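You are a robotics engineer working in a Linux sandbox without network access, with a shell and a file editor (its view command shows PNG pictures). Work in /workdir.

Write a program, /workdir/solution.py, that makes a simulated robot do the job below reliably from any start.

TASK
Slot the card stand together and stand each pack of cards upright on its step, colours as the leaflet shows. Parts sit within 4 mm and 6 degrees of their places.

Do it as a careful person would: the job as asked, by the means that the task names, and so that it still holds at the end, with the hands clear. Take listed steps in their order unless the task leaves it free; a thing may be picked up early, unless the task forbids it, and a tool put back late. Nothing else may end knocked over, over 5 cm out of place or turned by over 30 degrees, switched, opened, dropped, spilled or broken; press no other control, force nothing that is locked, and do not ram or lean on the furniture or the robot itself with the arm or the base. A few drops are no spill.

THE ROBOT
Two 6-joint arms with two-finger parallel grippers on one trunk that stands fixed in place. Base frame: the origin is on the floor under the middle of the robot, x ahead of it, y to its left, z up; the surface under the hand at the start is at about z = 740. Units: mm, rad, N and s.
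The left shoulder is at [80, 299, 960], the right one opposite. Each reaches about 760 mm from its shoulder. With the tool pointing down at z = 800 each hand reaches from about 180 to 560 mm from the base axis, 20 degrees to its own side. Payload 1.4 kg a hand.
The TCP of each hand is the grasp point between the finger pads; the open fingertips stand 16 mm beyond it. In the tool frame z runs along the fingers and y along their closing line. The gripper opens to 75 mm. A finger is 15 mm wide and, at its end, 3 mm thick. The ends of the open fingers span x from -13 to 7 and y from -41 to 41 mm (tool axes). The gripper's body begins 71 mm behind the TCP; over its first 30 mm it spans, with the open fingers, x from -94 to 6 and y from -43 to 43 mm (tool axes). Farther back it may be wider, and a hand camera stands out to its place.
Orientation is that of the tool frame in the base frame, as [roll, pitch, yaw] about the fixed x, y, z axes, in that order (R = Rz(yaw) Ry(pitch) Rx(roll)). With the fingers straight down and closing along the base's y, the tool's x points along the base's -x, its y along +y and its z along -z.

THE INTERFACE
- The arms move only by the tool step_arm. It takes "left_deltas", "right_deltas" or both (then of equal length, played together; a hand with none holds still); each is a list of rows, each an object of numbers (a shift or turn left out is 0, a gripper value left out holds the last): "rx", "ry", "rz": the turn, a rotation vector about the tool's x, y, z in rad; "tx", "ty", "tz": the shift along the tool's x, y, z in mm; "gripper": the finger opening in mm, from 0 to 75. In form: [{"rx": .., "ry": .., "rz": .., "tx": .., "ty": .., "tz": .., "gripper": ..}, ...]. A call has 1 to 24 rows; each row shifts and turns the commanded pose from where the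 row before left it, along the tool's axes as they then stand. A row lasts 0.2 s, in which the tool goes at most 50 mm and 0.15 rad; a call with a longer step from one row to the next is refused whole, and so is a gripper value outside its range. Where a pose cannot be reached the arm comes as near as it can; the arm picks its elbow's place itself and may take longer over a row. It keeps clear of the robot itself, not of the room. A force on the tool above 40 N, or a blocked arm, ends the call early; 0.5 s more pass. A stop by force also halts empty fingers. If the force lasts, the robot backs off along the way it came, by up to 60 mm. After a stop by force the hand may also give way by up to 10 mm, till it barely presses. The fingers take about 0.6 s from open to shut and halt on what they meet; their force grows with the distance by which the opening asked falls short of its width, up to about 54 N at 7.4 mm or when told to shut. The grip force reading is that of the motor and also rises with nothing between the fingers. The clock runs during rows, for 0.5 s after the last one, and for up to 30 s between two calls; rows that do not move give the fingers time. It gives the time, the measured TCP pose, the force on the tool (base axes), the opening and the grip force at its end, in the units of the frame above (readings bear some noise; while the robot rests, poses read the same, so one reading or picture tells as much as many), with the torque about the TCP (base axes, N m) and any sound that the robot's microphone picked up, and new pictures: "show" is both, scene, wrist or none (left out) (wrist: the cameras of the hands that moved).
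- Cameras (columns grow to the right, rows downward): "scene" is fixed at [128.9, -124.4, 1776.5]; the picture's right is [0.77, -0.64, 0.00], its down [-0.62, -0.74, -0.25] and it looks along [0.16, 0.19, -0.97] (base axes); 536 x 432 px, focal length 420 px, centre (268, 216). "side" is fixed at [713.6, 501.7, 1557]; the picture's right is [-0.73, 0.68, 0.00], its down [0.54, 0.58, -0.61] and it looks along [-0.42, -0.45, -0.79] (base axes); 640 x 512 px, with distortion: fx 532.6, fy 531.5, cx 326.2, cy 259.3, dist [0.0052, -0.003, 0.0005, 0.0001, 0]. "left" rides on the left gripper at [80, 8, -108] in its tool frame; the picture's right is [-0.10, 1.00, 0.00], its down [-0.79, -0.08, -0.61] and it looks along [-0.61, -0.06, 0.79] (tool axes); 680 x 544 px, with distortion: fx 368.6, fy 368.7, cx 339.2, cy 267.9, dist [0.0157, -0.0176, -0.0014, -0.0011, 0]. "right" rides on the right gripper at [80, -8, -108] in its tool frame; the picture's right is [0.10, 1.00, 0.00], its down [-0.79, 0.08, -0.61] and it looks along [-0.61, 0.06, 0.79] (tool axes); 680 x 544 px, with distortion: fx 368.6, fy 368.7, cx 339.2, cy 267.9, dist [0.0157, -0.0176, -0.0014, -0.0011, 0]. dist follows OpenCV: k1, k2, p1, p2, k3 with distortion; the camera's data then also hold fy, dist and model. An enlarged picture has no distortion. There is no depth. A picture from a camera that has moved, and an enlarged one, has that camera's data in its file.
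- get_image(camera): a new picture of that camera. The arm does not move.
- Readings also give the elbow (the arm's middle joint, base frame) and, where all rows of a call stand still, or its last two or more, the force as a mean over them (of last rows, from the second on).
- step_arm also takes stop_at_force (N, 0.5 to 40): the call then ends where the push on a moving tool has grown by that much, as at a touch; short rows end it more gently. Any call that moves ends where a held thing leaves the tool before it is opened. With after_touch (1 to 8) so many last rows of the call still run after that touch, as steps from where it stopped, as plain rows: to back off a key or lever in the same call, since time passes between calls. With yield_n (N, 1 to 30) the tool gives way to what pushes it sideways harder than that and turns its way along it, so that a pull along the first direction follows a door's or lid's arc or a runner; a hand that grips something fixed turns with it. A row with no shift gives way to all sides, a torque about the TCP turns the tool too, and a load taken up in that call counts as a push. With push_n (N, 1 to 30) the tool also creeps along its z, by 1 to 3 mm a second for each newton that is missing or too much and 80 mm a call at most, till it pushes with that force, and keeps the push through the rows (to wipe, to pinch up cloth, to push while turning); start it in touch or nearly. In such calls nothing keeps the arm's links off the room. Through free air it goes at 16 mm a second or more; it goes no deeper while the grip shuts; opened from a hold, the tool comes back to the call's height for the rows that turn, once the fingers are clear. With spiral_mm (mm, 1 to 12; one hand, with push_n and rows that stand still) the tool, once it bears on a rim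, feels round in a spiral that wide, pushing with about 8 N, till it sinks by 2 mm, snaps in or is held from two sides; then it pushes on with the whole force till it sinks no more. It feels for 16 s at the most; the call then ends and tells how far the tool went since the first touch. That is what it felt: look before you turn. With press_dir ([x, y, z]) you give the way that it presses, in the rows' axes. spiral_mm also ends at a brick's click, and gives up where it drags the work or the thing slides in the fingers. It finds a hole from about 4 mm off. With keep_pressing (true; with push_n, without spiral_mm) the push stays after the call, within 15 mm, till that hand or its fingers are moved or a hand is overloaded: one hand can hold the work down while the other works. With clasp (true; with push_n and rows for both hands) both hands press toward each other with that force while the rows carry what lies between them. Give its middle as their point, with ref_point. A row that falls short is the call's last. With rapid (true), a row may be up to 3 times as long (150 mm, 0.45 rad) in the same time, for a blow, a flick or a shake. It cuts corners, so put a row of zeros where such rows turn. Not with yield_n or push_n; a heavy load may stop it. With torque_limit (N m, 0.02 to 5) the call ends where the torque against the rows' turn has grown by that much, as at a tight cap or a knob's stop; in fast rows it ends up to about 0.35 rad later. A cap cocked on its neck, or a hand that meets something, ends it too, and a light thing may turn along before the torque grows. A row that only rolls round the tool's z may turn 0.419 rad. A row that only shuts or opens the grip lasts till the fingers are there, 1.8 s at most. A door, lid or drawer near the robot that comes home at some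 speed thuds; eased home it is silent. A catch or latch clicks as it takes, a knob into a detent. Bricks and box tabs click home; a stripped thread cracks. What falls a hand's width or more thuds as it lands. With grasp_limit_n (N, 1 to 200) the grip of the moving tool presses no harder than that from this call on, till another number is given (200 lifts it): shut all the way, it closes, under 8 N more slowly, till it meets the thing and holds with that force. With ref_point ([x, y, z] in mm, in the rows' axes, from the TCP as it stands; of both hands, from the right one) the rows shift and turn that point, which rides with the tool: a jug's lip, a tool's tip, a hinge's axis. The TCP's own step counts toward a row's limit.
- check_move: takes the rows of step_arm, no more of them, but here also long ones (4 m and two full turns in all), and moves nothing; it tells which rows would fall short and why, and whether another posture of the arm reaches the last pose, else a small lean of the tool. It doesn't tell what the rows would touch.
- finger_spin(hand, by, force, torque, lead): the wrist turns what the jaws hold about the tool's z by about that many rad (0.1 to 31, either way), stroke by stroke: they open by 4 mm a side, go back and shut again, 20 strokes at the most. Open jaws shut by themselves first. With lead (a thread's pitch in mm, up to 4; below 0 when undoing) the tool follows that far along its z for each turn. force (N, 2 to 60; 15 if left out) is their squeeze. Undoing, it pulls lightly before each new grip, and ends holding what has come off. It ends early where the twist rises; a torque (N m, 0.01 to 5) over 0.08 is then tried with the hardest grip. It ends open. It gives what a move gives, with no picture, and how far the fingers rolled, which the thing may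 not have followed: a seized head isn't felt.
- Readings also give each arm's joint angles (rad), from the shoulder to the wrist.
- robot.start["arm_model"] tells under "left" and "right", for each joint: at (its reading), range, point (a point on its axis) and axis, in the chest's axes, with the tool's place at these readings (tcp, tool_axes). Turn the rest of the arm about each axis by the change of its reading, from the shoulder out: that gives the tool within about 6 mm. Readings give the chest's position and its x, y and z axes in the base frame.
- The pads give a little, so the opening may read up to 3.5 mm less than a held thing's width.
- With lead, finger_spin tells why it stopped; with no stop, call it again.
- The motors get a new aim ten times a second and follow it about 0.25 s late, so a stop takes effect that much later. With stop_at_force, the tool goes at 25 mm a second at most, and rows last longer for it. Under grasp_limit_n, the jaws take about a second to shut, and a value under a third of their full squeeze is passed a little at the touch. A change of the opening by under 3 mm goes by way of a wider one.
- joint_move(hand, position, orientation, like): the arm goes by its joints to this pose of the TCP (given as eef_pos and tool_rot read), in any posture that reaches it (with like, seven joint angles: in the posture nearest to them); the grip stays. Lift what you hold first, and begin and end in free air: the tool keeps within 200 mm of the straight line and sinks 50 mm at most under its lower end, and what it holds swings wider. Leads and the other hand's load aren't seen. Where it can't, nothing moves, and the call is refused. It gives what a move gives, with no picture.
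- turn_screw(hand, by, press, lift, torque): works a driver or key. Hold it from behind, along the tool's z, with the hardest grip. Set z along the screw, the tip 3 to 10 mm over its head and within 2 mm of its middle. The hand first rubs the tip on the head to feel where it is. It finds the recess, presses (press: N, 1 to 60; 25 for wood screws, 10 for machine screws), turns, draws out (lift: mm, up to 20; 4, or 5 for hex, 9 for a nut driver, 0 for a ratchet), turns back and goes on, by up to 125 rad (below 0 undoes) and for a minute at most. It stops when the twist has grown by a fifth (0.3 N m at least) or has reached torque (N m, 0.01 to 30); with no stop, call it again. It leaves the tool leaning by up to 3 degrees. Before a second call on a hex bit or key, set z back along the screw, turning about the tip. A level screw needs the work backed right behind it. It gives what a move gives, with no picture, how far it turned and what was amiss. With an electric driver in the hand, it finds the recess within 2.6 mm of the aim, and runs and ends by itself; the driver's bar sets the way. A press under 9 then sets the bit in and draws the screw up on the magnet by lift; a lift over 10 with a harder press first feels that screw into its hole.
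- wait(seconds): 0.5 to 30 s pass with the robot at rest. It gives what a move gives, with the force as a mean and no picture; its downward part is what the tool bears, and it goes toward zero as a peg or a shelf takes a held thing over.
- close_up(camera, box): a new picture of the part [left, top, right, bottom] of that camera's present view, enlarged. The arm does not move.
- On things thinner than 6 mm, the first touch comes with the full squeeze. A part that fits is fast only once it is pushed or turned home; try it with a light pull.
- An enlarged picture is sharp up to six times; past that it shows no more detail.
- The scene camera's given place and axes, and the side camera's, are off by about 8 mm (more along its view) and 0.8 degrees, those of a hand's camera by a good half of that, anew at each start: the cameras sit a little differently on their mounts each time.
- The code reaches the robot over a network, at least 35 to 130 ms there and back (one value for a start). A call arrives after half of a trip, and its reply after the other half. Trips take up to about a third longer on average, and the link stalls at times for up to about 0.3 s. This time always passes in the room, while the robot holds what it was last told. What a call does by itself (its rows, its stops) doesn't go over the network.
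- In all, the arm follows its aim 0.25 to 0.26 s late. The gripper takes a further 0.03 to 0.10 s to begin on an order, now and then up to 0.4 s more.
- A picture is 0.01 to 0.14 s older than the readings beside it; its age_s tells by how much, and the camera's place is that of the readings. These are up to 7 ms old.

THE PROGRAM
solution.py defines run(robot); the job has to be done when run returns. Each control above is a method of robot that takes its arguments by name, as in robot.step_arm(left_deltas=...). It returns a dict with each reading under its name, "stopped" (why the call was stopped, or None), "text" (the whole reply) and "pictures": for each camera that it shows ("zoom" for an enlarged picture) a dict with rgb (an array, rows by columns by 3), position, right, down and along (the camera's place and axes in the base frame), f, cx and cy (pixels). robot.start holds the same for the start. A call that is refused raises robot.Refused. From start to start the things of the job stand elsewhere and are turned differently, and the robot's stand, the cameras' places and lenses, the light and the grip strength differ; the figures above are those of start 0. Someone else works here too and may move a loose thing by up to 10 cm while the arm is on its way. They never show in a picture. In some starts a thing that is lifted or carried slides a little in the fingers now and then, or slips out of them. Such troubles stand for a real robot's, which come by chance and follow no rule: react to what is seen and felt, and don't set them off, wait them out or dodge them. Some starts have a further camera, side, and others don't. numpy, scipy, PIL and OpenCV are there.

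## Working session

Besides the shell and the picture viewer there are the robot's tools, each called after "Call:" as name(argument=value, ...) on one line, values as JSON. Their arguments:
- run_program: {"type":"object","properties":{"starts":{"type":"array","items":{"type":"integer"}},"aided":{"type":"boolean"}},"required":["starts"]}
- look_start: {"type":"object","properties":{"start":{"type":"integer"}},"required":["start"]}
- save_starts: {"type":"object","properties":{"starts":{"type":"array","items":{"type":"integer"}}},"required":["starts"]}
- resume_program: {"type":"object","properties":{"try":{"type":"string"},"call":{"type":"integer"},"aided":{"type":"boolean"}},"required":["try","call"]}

Start 0 reads:
time_s: 0.0
left_eef_pos: [333.1, 280.5, 962.5]
left_tool_rot: [3.131, -0.019, 3.14]
left_contact_force: [-0.7, 0.4, -0.7]
left_torque: [0.0, 0.0, 0.03]
left_grip_width: 74.9
left_finger_force: 0.0
left_joint angles: [0.066, 0.194, 0.0, 1.684, 1.283, 1.58, 0.063]
left_elbow: [131.6, 295.9, 1217.9]
right_eef_pos: [291.1, -415.1, 980.4]
right_tool_rot: [-3.141, -0.011, -3.142]
right_contact_force: [-0.3, 0.1, -0.4]
right_torque: [-0.01, -0.03, 0.0]
right_grip_width: 75.0
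right_finger_force: 0.1
right_joint angles: [-0.396, 0.108, 0.0, 1.712, 1.332, 1.574, -0.396]
right_elbow: [106.3, -320.1, 1223.2]
chest position: [0.1, -0.1, 960.1]
chest axes: [[1.0, 0.0004, 0.0], [-0.0004, 1.0, 0.0], [0.0, 0.0, 1.0]]
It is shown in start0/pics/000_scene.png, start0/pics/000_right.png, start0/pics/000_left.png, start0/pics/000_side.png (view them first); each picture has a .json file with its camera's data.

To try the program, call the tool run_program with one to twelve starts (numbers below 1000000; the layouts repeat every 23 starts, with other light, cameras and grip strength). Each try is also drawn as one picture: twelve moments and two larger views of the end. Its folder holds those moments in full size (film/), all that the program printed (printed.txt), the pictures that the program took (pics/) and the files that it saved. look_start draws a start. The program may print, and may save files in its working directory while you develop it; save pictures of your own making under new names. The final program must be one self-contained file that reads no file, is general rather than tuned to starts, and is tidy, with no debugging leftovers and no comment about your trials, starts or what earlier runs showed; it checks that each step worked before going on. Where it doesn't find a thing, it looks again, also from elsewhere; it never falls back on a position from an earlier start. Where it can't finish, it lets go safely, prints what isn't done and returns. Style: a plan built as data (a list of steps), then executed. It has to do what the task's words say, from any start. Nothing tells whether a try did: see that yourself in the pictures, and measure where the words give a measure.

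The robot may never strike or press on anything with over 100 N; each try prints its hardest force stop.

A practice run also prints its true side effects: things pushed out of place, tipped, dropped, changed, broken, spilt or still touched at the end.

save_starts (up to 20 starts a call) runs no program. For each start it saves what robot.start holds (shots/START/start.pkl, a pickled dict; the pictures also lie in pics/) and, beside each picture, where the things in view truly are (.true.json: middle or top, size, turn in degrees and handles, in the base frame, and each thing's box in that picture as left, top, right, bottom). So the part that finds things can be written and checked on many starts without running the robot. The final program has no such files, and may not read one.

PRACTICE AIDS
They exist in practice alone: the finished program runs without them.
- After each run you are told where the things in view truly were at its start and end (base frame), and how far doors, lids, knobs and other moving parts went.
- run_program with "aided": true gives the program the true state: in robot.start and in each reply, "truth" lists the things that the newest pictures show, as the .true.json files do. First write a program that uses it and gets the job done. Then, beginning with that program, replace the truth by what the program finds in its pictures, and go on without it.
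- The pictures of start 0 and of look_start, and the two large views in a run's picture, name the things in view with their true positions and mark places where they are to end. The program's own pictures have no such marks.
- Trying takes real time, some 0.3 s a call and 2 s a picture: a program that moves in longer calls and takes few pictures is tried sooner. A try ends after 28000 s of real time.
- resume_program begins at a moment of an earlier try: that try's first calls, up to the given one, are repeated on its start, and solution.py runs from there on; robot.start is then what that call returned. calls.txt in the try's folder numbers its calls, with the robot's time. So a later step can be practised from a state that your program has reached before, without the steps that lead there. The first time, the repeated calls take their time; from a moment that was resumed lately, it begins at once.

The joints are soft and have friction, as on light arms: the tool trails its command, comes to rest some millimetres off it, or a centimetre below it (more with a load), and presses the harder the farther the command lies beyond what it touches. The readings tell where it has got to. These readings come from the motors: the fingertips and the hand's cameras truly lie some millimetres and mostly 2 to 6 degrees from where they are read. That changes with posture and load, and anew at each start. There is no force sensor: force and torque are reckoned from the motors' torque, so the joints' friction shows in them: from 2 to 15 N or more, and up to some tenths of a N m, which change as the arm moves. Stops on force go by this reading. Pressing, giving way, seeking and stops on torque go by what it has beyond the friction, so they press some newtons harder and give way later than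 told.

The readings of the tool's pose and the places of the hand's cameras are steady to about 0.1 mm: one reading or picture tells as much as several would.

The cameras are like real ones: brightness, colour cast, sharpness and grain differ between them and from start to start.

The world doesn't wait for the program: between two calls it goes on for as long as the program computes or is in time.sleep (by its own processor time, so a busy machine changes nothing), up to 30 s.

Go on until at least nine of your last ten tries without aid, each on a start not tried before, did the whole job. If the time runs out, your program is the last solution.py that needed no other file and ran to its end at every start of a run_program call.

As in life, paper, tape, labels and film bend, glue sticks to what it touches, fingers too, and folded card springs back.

```bash
cd /workdir; ls -laR . | head -50; cat start0/pics/*.json; nproc; free -g; python3 -c "import cv2, scipy, numpy; print(cv2.__version__, scipy.__version__, numpy.__version__)"
```

```text
.:
total 16
drwxr-xr-x  4 agent agent 4096 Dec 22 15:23 .
drwxr-xr-x 22 root  root  4096 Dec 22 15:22 ..
drwxr-xr-x  2 agent agent 4096 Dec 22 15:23 pics
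drwxr-xr-x  3 agent agent 4096 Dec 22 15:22 start0

./pics:
total 8
drwxr-xr-x 2 agent agent 4096 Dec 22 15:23 .
drwxr-xr-x 4 agent agent 4096 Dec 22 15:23 ..

./start0:
total 12
drwxr-xr-x 3 agent agent 4096 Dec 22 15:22 .
drwxr-xr-x 4 agent agent 4096 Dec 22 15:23 ..
drwxr-xr-x 2 agent agent 4096 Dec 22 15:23 pics

./start0/pics:
total 1688
drwxr-xr-x 2 agent agent   4096 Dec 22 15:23 .
drwxr-xr-x 3 agent agent   4096 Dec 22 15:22 ..
-rw-r--r-- 1 agent agent    277 Jan  1  1970 000_left.json
-rw-r--r-- 1 agent agent 437639 Jan  1  1970 000_left.png
-rw-r--r-- 1 agent agent    274 Jan  1  1970 000_right.json
-rw-r--r-- 1 agent agent 430196 Jan  1  1970 000_right.png
-rw-r--r-- 1 agent agent    196 Jan  1  1970 000_scene.json
-rw-r--r-- 1 agent agent 346092 Jan  1  1970 000_scene.png
-rw-r--r-- 1 agent agent    273 Jan  1  1970 000_side.json
-rw-r--r-- 1 agent agent 480599 Jan  1  1970 000_side.png
{"position": [254.9, 287.5, 1072.3], "right": [0.1008, 0.9949, 0.0072], "down": [0.7991, -0.0853, 0.5951], "along": [0.5926, -0.0542, -0.8036], "f": 368.6, "cx": 339.2, "cy": 267.9, "fy": 368.7, "dist": [0.0157, -0.0176, -0.0014, -0.0011, 0], "model": "radial", "age_s": 0.019}{"position": [213.7, -424.0, 1089.9], "right": [-0.0972, 0.9953, 0.0018], "down": [0.7942, 0.0764, 0.6029], "along": [0.5999, 0.06, -0.7978], "f": 368.6, "cx": 339.2, "cy": 267.9, "fy": 368.7, "dist": [0.0157, -0.0176, -0.0014, -0.0011, 0], "model": "radial", "age_s": 0.04}{"position": [128.9, -124.4, 1776.5], "right": [0.7689, -0.6394, 0.0], "down": [-0.6186, -0.744, -0.2525], "along": [0.1615, 0.1942, -0.9676], "f": 419.7, "cx": 268.0, "cy": 216.0, "age_s": 0.091}{"position": [713.6, 501.7, 1557.0], "right": [-0.7297, 0.6838, 0.0], "down": [0.5415, 0.5779, -0.6106], "along": [-0.4175, -0.4456, -0.7919],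 "f": 532.6, "cx": 326.2, "cy": 259.3, "fy": 531.5, "dist": [0.0052, -0.003, 0.0005, 0.0001, 0], "model": "radial", "age_s": 0.103}2
               total        used        free      shared  buff/cache   available
Mem:               3           0           3           0           0           3
Swap:              0           0           0
4.12.0 1.16.1 2.3.5
```

View /workdir/start0/pics/000_scene.png

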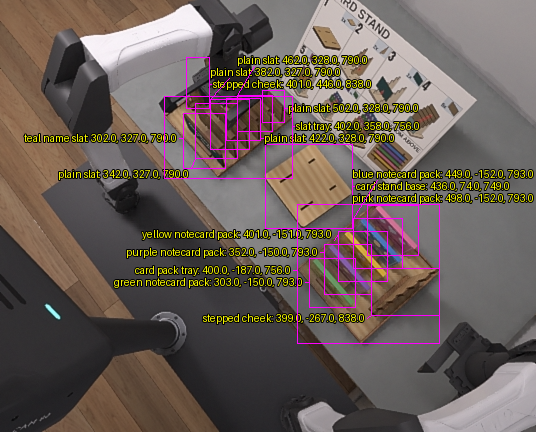

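View /workdir/start0/pics/000_right.png

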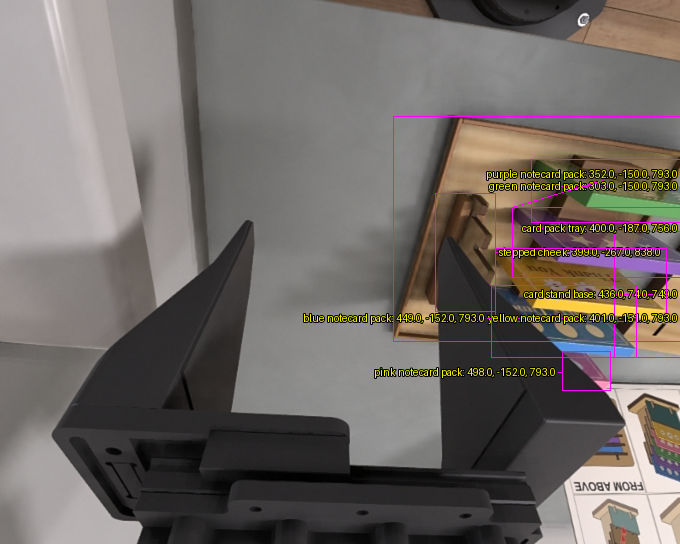

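View /workdir/start0/pics/000_left.png

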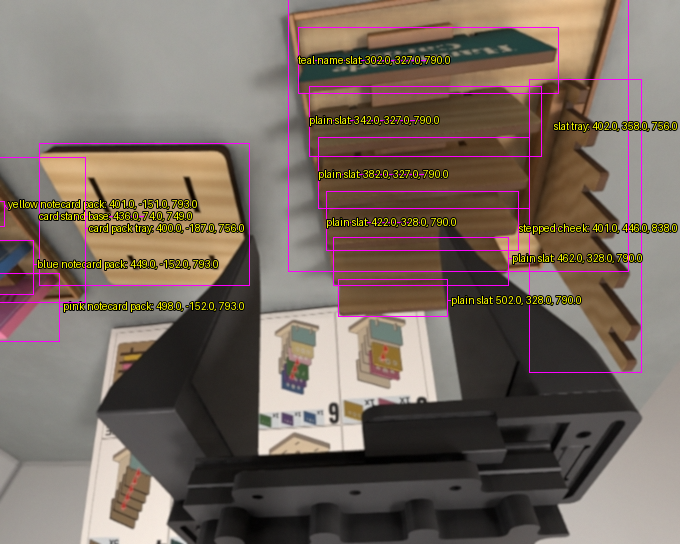

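View /workdir/start0/pics/000_side.png

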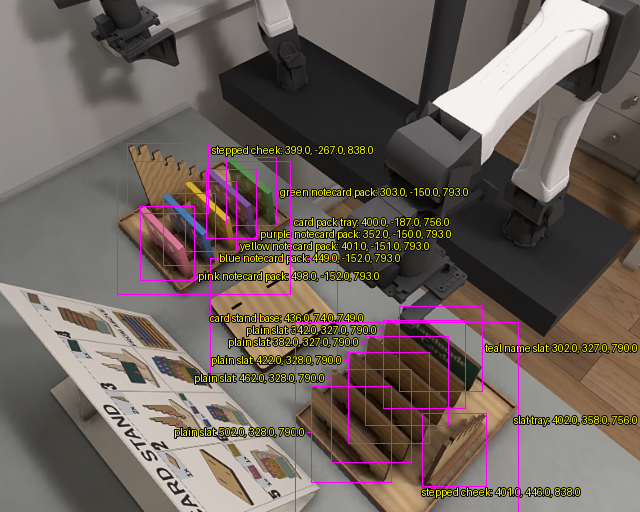

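Call:
save_starts(starts=[0,1,2,3,4,5,6,7,8,9,10,11])

```text
shots/0: start.pkl, pics/000_scene.true.json, pics/000_right.true.json, pics/000_left.true.json, pics/000_side.true.json
shots/1: start.pkl, pics/000_scene.true.json, pics/000_right.true.json, pics/000_left.true.json, pics/000_side.true.json
shots/2: start.pkl, pics/000_scene.true.json, pics/000_right.true.json, pics/000_left.true.json, pics/000_side.true.json
shots/3: start.pkl, pics/000_scene.true.json, pics/000_right.true.json, pics/000_left.true.json, pics/000_side.true.json
shots/4: start.pkl, pics/000_scene.true.json, pics/000_right.true.json, pics/000_left.true.json, pics/000_side.true.json
shots/5: start.pkl, pics/000_scene.true.json, pics/000_right.true.json, pics/000_left.true.json, pics/000_side.true.json
shots/6: start.pkl, pics/000_scene.true.json, pics/000_right.true.json, pics/000_left.true.json, pics/000_side.true.json
shots/7: start.pkl, pics/000_scene.true.json, pics/000_right.true.json, pics/000_left.true.json, pics/000_side.true.json
shots/8: start.pkl, pics/000_scene.true.json, pics/000_right.true.json, pics/000_left.true.json, pics/000_side.true.json
shots/9: start.pkl, pics/000_scene.true.json, pics/000_right.true.json, pics/000_left.true.json, pics/000_side.true.json
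shots/10: start.pkl, pics/000_scene.true.json, pics/000_right.true.json, pics/000_left.true.json, pics/000_side.true.json
shots/11: start.pkl, pics/000_scene.true.json, pics/000_right.true.json, pics/000_left.true.json, pics/000_side.true.json
```

```bash
cd /workdir; ls -R shots/0; cat shots/0/pics/000_scene.true.json; echo; python3 -c "
import pickle
d=pickle.load(open('shots/0/start.pkl','rb'))
for k,v in d.items():
    if k=='pictures':
        for c,p in v.items(): print(c,{a:(b.shape if a=='rgb' else b) for a,b in p.items()})
    else: print(k,v)
"
```

```text
shots/0:
pics
start.pkl

shots/0/pics:
000_left.json
000_left.png
000_left.true.json
000_right.json
000_right.png
000_right.true.json
000_scene.json
000_scene.png
000_scene.true.json
000_side.json
000_side.png
000_side.true.json
{"time_s": 0.0, "things": [{"name": "card stand base", "centre": [436.0, 74.0, 749.0], "size": [170.0, 160.0, 19.0], "yaw": 85.0, "tilt": 0, "foot_top_z": [740.0, 759.0], "box": [265, 144, 352, 228]}, {"name": "stepped cheek", "centre": [401.0, 446.0, 838.0], "size": [6.0, 132.0, 181.0], "yaw": -90.0, "tilt": 0, "foot_top_z": [748.0, 929.0], "box": [186, 57, 209, 108]}, {"name": "stepped cheek", "centre": [399.0, -267.0, 838.0], "size": [6.0, 132.0, 181.0], "yaw": -91.0, "tilt": 0, "foot_top_z": [748.0, 929.0], "box": [371, 268, 439, 315]}, {"name": "teal name slat", "centre": [302.0, 327.0, 790.0], "size": [150.0, 6.0, 84.0], "yaw": -90.0, "tilt": 0, "foot_top_z": [748.0, 832.0], "box": [183, 113, 225, 168]}, {"name": "plain slat", "centre": [342.0, 327.0, 790.0], "size": [150.0, 6.0, 84.0], "yaw": -90.0, "tilt": 0, "foot_top_z": [748.0, 832.0], "box": [195, 103, 237, 158]}, {"name": "plain slat", "centre": [382.0, 327.0, 790.0], "size": [150.0, 6.0, 84.0], "yaw": -90.0, "tilt": 0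, "foot_top_z": [748.0, 832.0], "box": [210, 99, 249, 149]}, {"name": "plain slat", "centre": [422.0, 328.0, 790.0], "size": [150.0, 6.0, 84.0], "yaw": -90.0, "tilt": 0, "foot_top_z": [748.0, 832.0], "box": [226, 98, 260, 140]}, {"name": "plain slat", "centre": [462.0, 328.0, 790.0], "size": [150.0, 6.0, 84.0], "yaw": -90.0, "tilt": 0, "foot_top_z": [748.0, 832.0], "box": [237, 95, 272, 131]}, {"name": "plain slat", "centre": [502.0, 328.0, 790.0], "size": [150.0, 6.0, 84.0], "yaw": -90.0, "tilt": 0, "foot_top_z": [748.0, 832.0], "box": [262, 90, 284, 122]}, {"name": "yellow notecard pack", "centre": [401.0, -151.0, 793.0], "size": [128.0, 12.0, 90.0], "yaw": -91.0, "tilt": 0, "foot_top_z": [748.0, 838.0], "box": [338, 231, 387, 281]}, {"name": "pink notecard pack", "centre": [498.0, -152.0, 793.0], "size": [128.0, 12.0, 90.0], "yaw": -91.0, "tilt": 0, "foot_top_z": [748.0, 838.0], "box": [367, 205, 418, 255]}, {"name": "green notecard pack", "centre": [303.0, -150.0, 793.0], "size": [128.0, 12.0, 90.0], "yaw": -91.0, "tilt": 0, "foot_top_z": [748.0, 838.0], "box": [309, 258, 355, 307]}, {"name": "purple notecard pack", "centre": [352.0, -150.0, 793.0], "size": [128.0, 12.0, 90.0], "yaw": -91.0, "tilt": 0, "foot_top_z": [748.0, 838.0], "box": [324, 244, 371, 294]}, {"name": "blue notecard pack", "centre": [449.0, -152.0, 793.0], "size": [128.0, 12.0, 90.0], "yaw": -91.0, "tilt": 0, "foot_top_z": [748.0, 838.0], "box": [353, 218, 402, 268]}, {"name": "slat tray", "centre": [402.0, 358.0, 756.0], "size": [230.0, 260.0, 32.0], "yaw": -90.0, "tilt": 0, "foot_top_z": [740.0, 772.0], "box": [164, 96, 292, 178]}, {"name": "card pack tray", "centre": [400.0, -187.0, 756.0], "size": [230.0, 260.0, 32.0], "yaw": -91.0, "tilt": 0, "foot_top_z": [740.0, 772.0], "box": [297, 204, 439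, 343]}]}
stopped None
text time_s: 0.0
left_eef_pos: [333.1, 280.5, 962.5]
left_tool_rot: [3.131, -0.019, 3.14]
left_contact_force: [-0.7, 0.4, -0.7]
left_torque: [0.0, 0.0, 0.03]
left_grip_width: 74.9
left_finger_force: 0.0
left_joint angles: [0.066, 0.194, 0.0, 1.684, 1.283, 1.58, 0.063]
left_elbow: [131.6, 295.9, 1217.9]
right_eef_pos: [291.1, -415.1, 980.4]
right_tool_rot: [-3.141, -0.011, -3.142]
right_contact_force: [-0.3, 0.1, -0.4]
right_torque: [-0.01, -0.03, 0.0]
right_grip_width: 75.0
right_finger_force: 0.1
right_joint angles: [-0.396, 0.108, 0.0, 1.712, 1.332, 1.574, -0.396]
right_elbow: [106.3, -320.1, 1223.2]
chest position: [0.1, -0.1, 960.1]
chest axes: [[1.0, 0.0004, 0.0], [-0.0004, 1.0, 0.0], [0.0, 0.0, 1.0]]
time_s 0.0
left_eef_pos [333.1, 280.5, 962.5]
left_tool_rot [3.131, -0.019, 3.14]
left_contact_force [-0.7, 0.4, -0.7]
left_torque [0.0, 0.0, 0.03]
left_grip_width 74.9
left_finger_force 0.0
left_joint angles [0.066, 0.194, 0.0, 1.684, 1.283, 1.58, 0.063]
left_elbow [131.6, 295.9, 1217.9]
right_eef_pos [291.1, -415.1, 980.4]
right_tool_rot [-3.141, -0.011, -3.142]
right_contact_force [-0.3, 0.1, -0.4]
right_torque [-0.01, -0.03, 0.0]
right_grip_width 75.0
right_finger_force 0.1
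right_joint angles [-0.396, 0.108, 0.0, 1.712, 1.332, 1.574, -0.396]
right_elbow [106.3, -320.1, 1223.2]
chest position [0.1, -0.1, 960.1]
chest axes [[1.0, 0.0004, 0.0], [-0.0004, 1.0, 0.0], [0.0, 0.0, 1.0]]
scene {'position': array([ 128.9, -124.4, 1776.5]), 'right': array([ 0.7689, -0.6394,  0.    ]), 'down': array([-0.6186, -0.744 , -0.2525]), 'along': array([ 0.1615,  0.1942, -0.9676]), 'f': 419.7, 'cx': 268.0, 'cy': 216.0, 'age_s': 0.091, 'rgb': (432, 536, 3)}
right {'position': array([ 213.7, -424. , 1089.9]), 'right': array([-0.0972,  0.9953,  0.0018]), 'down': array([0.7942, 0.0764, 0.6029]), 'along': array([ 0.5999,  0.06  , -0.7978]), 'f': 368.6, 'cx': 339.2, 'cy': 267.9, 'fy': 368.7, 'dist': array([ 0.0157, -0.0176, -0.0014, -0.0011,  0.    ]), 'model': 'radial', 'age_s': 0.04, 'rgb': (544, 680, 3)}
left {'position': array([ 254.9,  287.5, 1072.3]), 'right': array([0.1008, 0.9949, 0.0072]), 'down': array([ 0.7991, -0.0853,  0.5951]), 'along': array([ 0.5926, -0.0542, -0.8036]), 'f': 368.6, 'cx': 339.2, 'cy': 267.9, 'fy': 368.7, 'dist': array([ 0.0157, -0.0176, -0.0014, -0.0011,  0.    ]), 'model': 'radial', 'age_s': 0.019, 'rgb': (544, 680, 3)}
side {'position': array([ 713.6,  501.7, 1557. ]), 'right': array([-0.7297,  0.6838,  0.    ]), 'down': array([ 0.5415,  0.5779, -0.6106]), 'along': array([-0.4175, -0.4456, -0.7919]), 'f': 532.6, 'cx': 326.2, 'cy': 259.3, 'fy': 531.5, 'dist': array([ 0.0052, -0.003 ,  0.0005,  0.0001,  0.    ]), 'model': 'radial', 'age_s': 0.103, 'rgb': (512, 640, 3)}
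arm_model {'left': {'at': [0.06632, 0.19426, 0.0, 1.68477, 1.28317, 1.57935, 0.0637], 'range': [[-2.58309, 3.01942], [-1.53589, 2.05949], [0.0, 0.0], [0.03491, 3.05433], [-1.53589, 1.53589], [0.03491, 3.10669], [-2.05949, 2.05949]], 'point': [[60.0, 300.0, -40.9], [80.0, 298.7, 0.0], [80.0, 298.7, 0.0], [130.8, 295.3, 259.0], [381.9, 278.6, 241.9], [419.8, 276.1, 167.1], [379.7, 279.1, 132.6]], 'axis': [[0.0, 0.0, -1.0], [0.0662, 0.9978, 0.0], [0.0, 0.0, 0.0], [0.0662, 0.9978, 0.0], [0.0662, 0.9978, 0.0], [0.9976, -0.0662, -0.0206], [0.02, -0.0099, 0.9998]], 'slides': [False, False, False, False, False, False, False], 'tcp': [333.1, 280.5, 2.5], 'tool_axes': [[-0.9998, 0.0026, 0.02], [0.0028, 0.9999, 0.0098], [-0.02, 0.0099, -0.9998]]}, 'right': {'at': [-0.39567, 0.10769, 0.0, 1.71182, 1.33204, 1.57411, -0.39584], 'range': [[-2.58309, 3.01942], [-1.53589, 2.05949], [0.0, 0.0], [0.03491, 3.05433], [-1.53589, 1.53589], [0.03491, 3.10669], [-2.05949, 2.05949]], 'point': [[60.0, -300.0, -40.9], [78.5, -307.7, 0.0], [78.5, -307.7, 0.0], [104.7, -318.6, 262.5], [337.4, -415.8, 260.3], [373.2, -430.8, 185.9], [336.3, -415.5, 151.0]], 'axis': [[0.0, 0.0, 1.0], [0.3854, 0.9228, 0.0], [0.0, 0.0, 0.0], [0.3854, 0.9228, 0.0], [0.3854, 0.9228, 0.0], [-0.9227, 0.3854, 0.01], [-0.0106, 0.0008, -0.9999]], 'slides': [False, False, False, False, False, False, False], 'tcp': [291.0, -415.5, 20.5], 'tool_axes': [[-0.9999, -0.0002, 0.0106], [-0.0002, 1.0, 0.0008], [-0.0106, 0.0008, -0.9999]]}}
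```

Call:
save_starts(starts=[12,13,14,15,16,17,18,19,20,21,22,23,24,25,26,27,28,29,30,31])

```text
shots/12: start.pkl, pics/000_scene.true.json, pics/000_right.true.json, pics/000_left.true.json, pics/000_side.true.json
shots/13: start.pkl, pics/000_scene.true.json, pics/000_right.true.json, pics/000_left.true.json, pics/000_side.true.json
shots/14: start.pkl, pics/000_scene.true.json, pics/000_right.true.json, pics/000_left.true.json, pics/000_side.true.json
shots/15: start.pkl, pics/000_scene.true.json, pics/000_right.true.json, pics/000_left.true.json, pics/000_side.true.json
shots/16: start.pkl, pics/000_scene.true.json, pics/000_right.true.json, pics/000_left.true.json, pics/000_side.true.json
shots/17: start.pkl, pics/000_scene.true.json, pics/000_right.true.json, pics/000_left.true.json, pics/000_side.true.json
shots/18: start.pkl, pics/000_scene.true.json, pics/000_right.true.json, pics/000_left.true.json, pics/000_side.true.json
shots/19: start.pkl, pics/000_scene.true.json, pics/000_right.true.json, pics/000_left.true.json, pics/000_side.true.json
shots/20: start.pkl, pics/000_scene.true.json, pics/000_right.true.json, pics/000_left.true.json, pics/000_side.true.json
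shots/21: start.pkl, pics/000_scene.true.json, pics/000_right.true.json, pics/000_left.true.json, pics/000_side.true.json
shots/22: start.pkl, pics/000_scene.true.json, pics/000_right.true.json, pics/000_left.true.json, pics/000_side.true.json
shots/23: start.pkl, pics/000_scene.true.json, pics/000_right.true.json, pics/000_left.true.json, pics/000_side.true.json
shots/24: start.pkl, pics/000_scene.true.json, pics/000_right.true.json, pics/000_left.true.json, pics/000_side.true.json
shots/25: start.pkl, pics/000_scene.true.json, pics/000_right.true.json, pics/000_left.true.json, pics/000_side.true.json
shots/26: start.pkl, pics/000_scene.true.json, pics/000_right.true.json, pics/000_left.true.json, pics/000_side.true.json
shots/27: start.pkl, pics/000_scene.true.json, pics/000_right.true.json, pics/000_left.true.json, pics/000_side.true.json
shots/28: start.pkl, pics/000_scene.true.json, pics/000_right.true.json, pics/000_left.true.json, pics/000_side.true.json
shots/29: start.pkl, pics/000_scene.true.json, pics/000_right.true.json, pics/000_left.true.json, pics/000_side.true.json
shots/30: start.pkl, pics/000_scene.true.json, pics/000_right.true.json, pics/000_left.true.json, pics/000_side.true.json
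shots/31: start.pkl, pics/000_scene.true.json, pics/000_right.true.json, pics/000_left.true.json, pics/000_side.true.json
```

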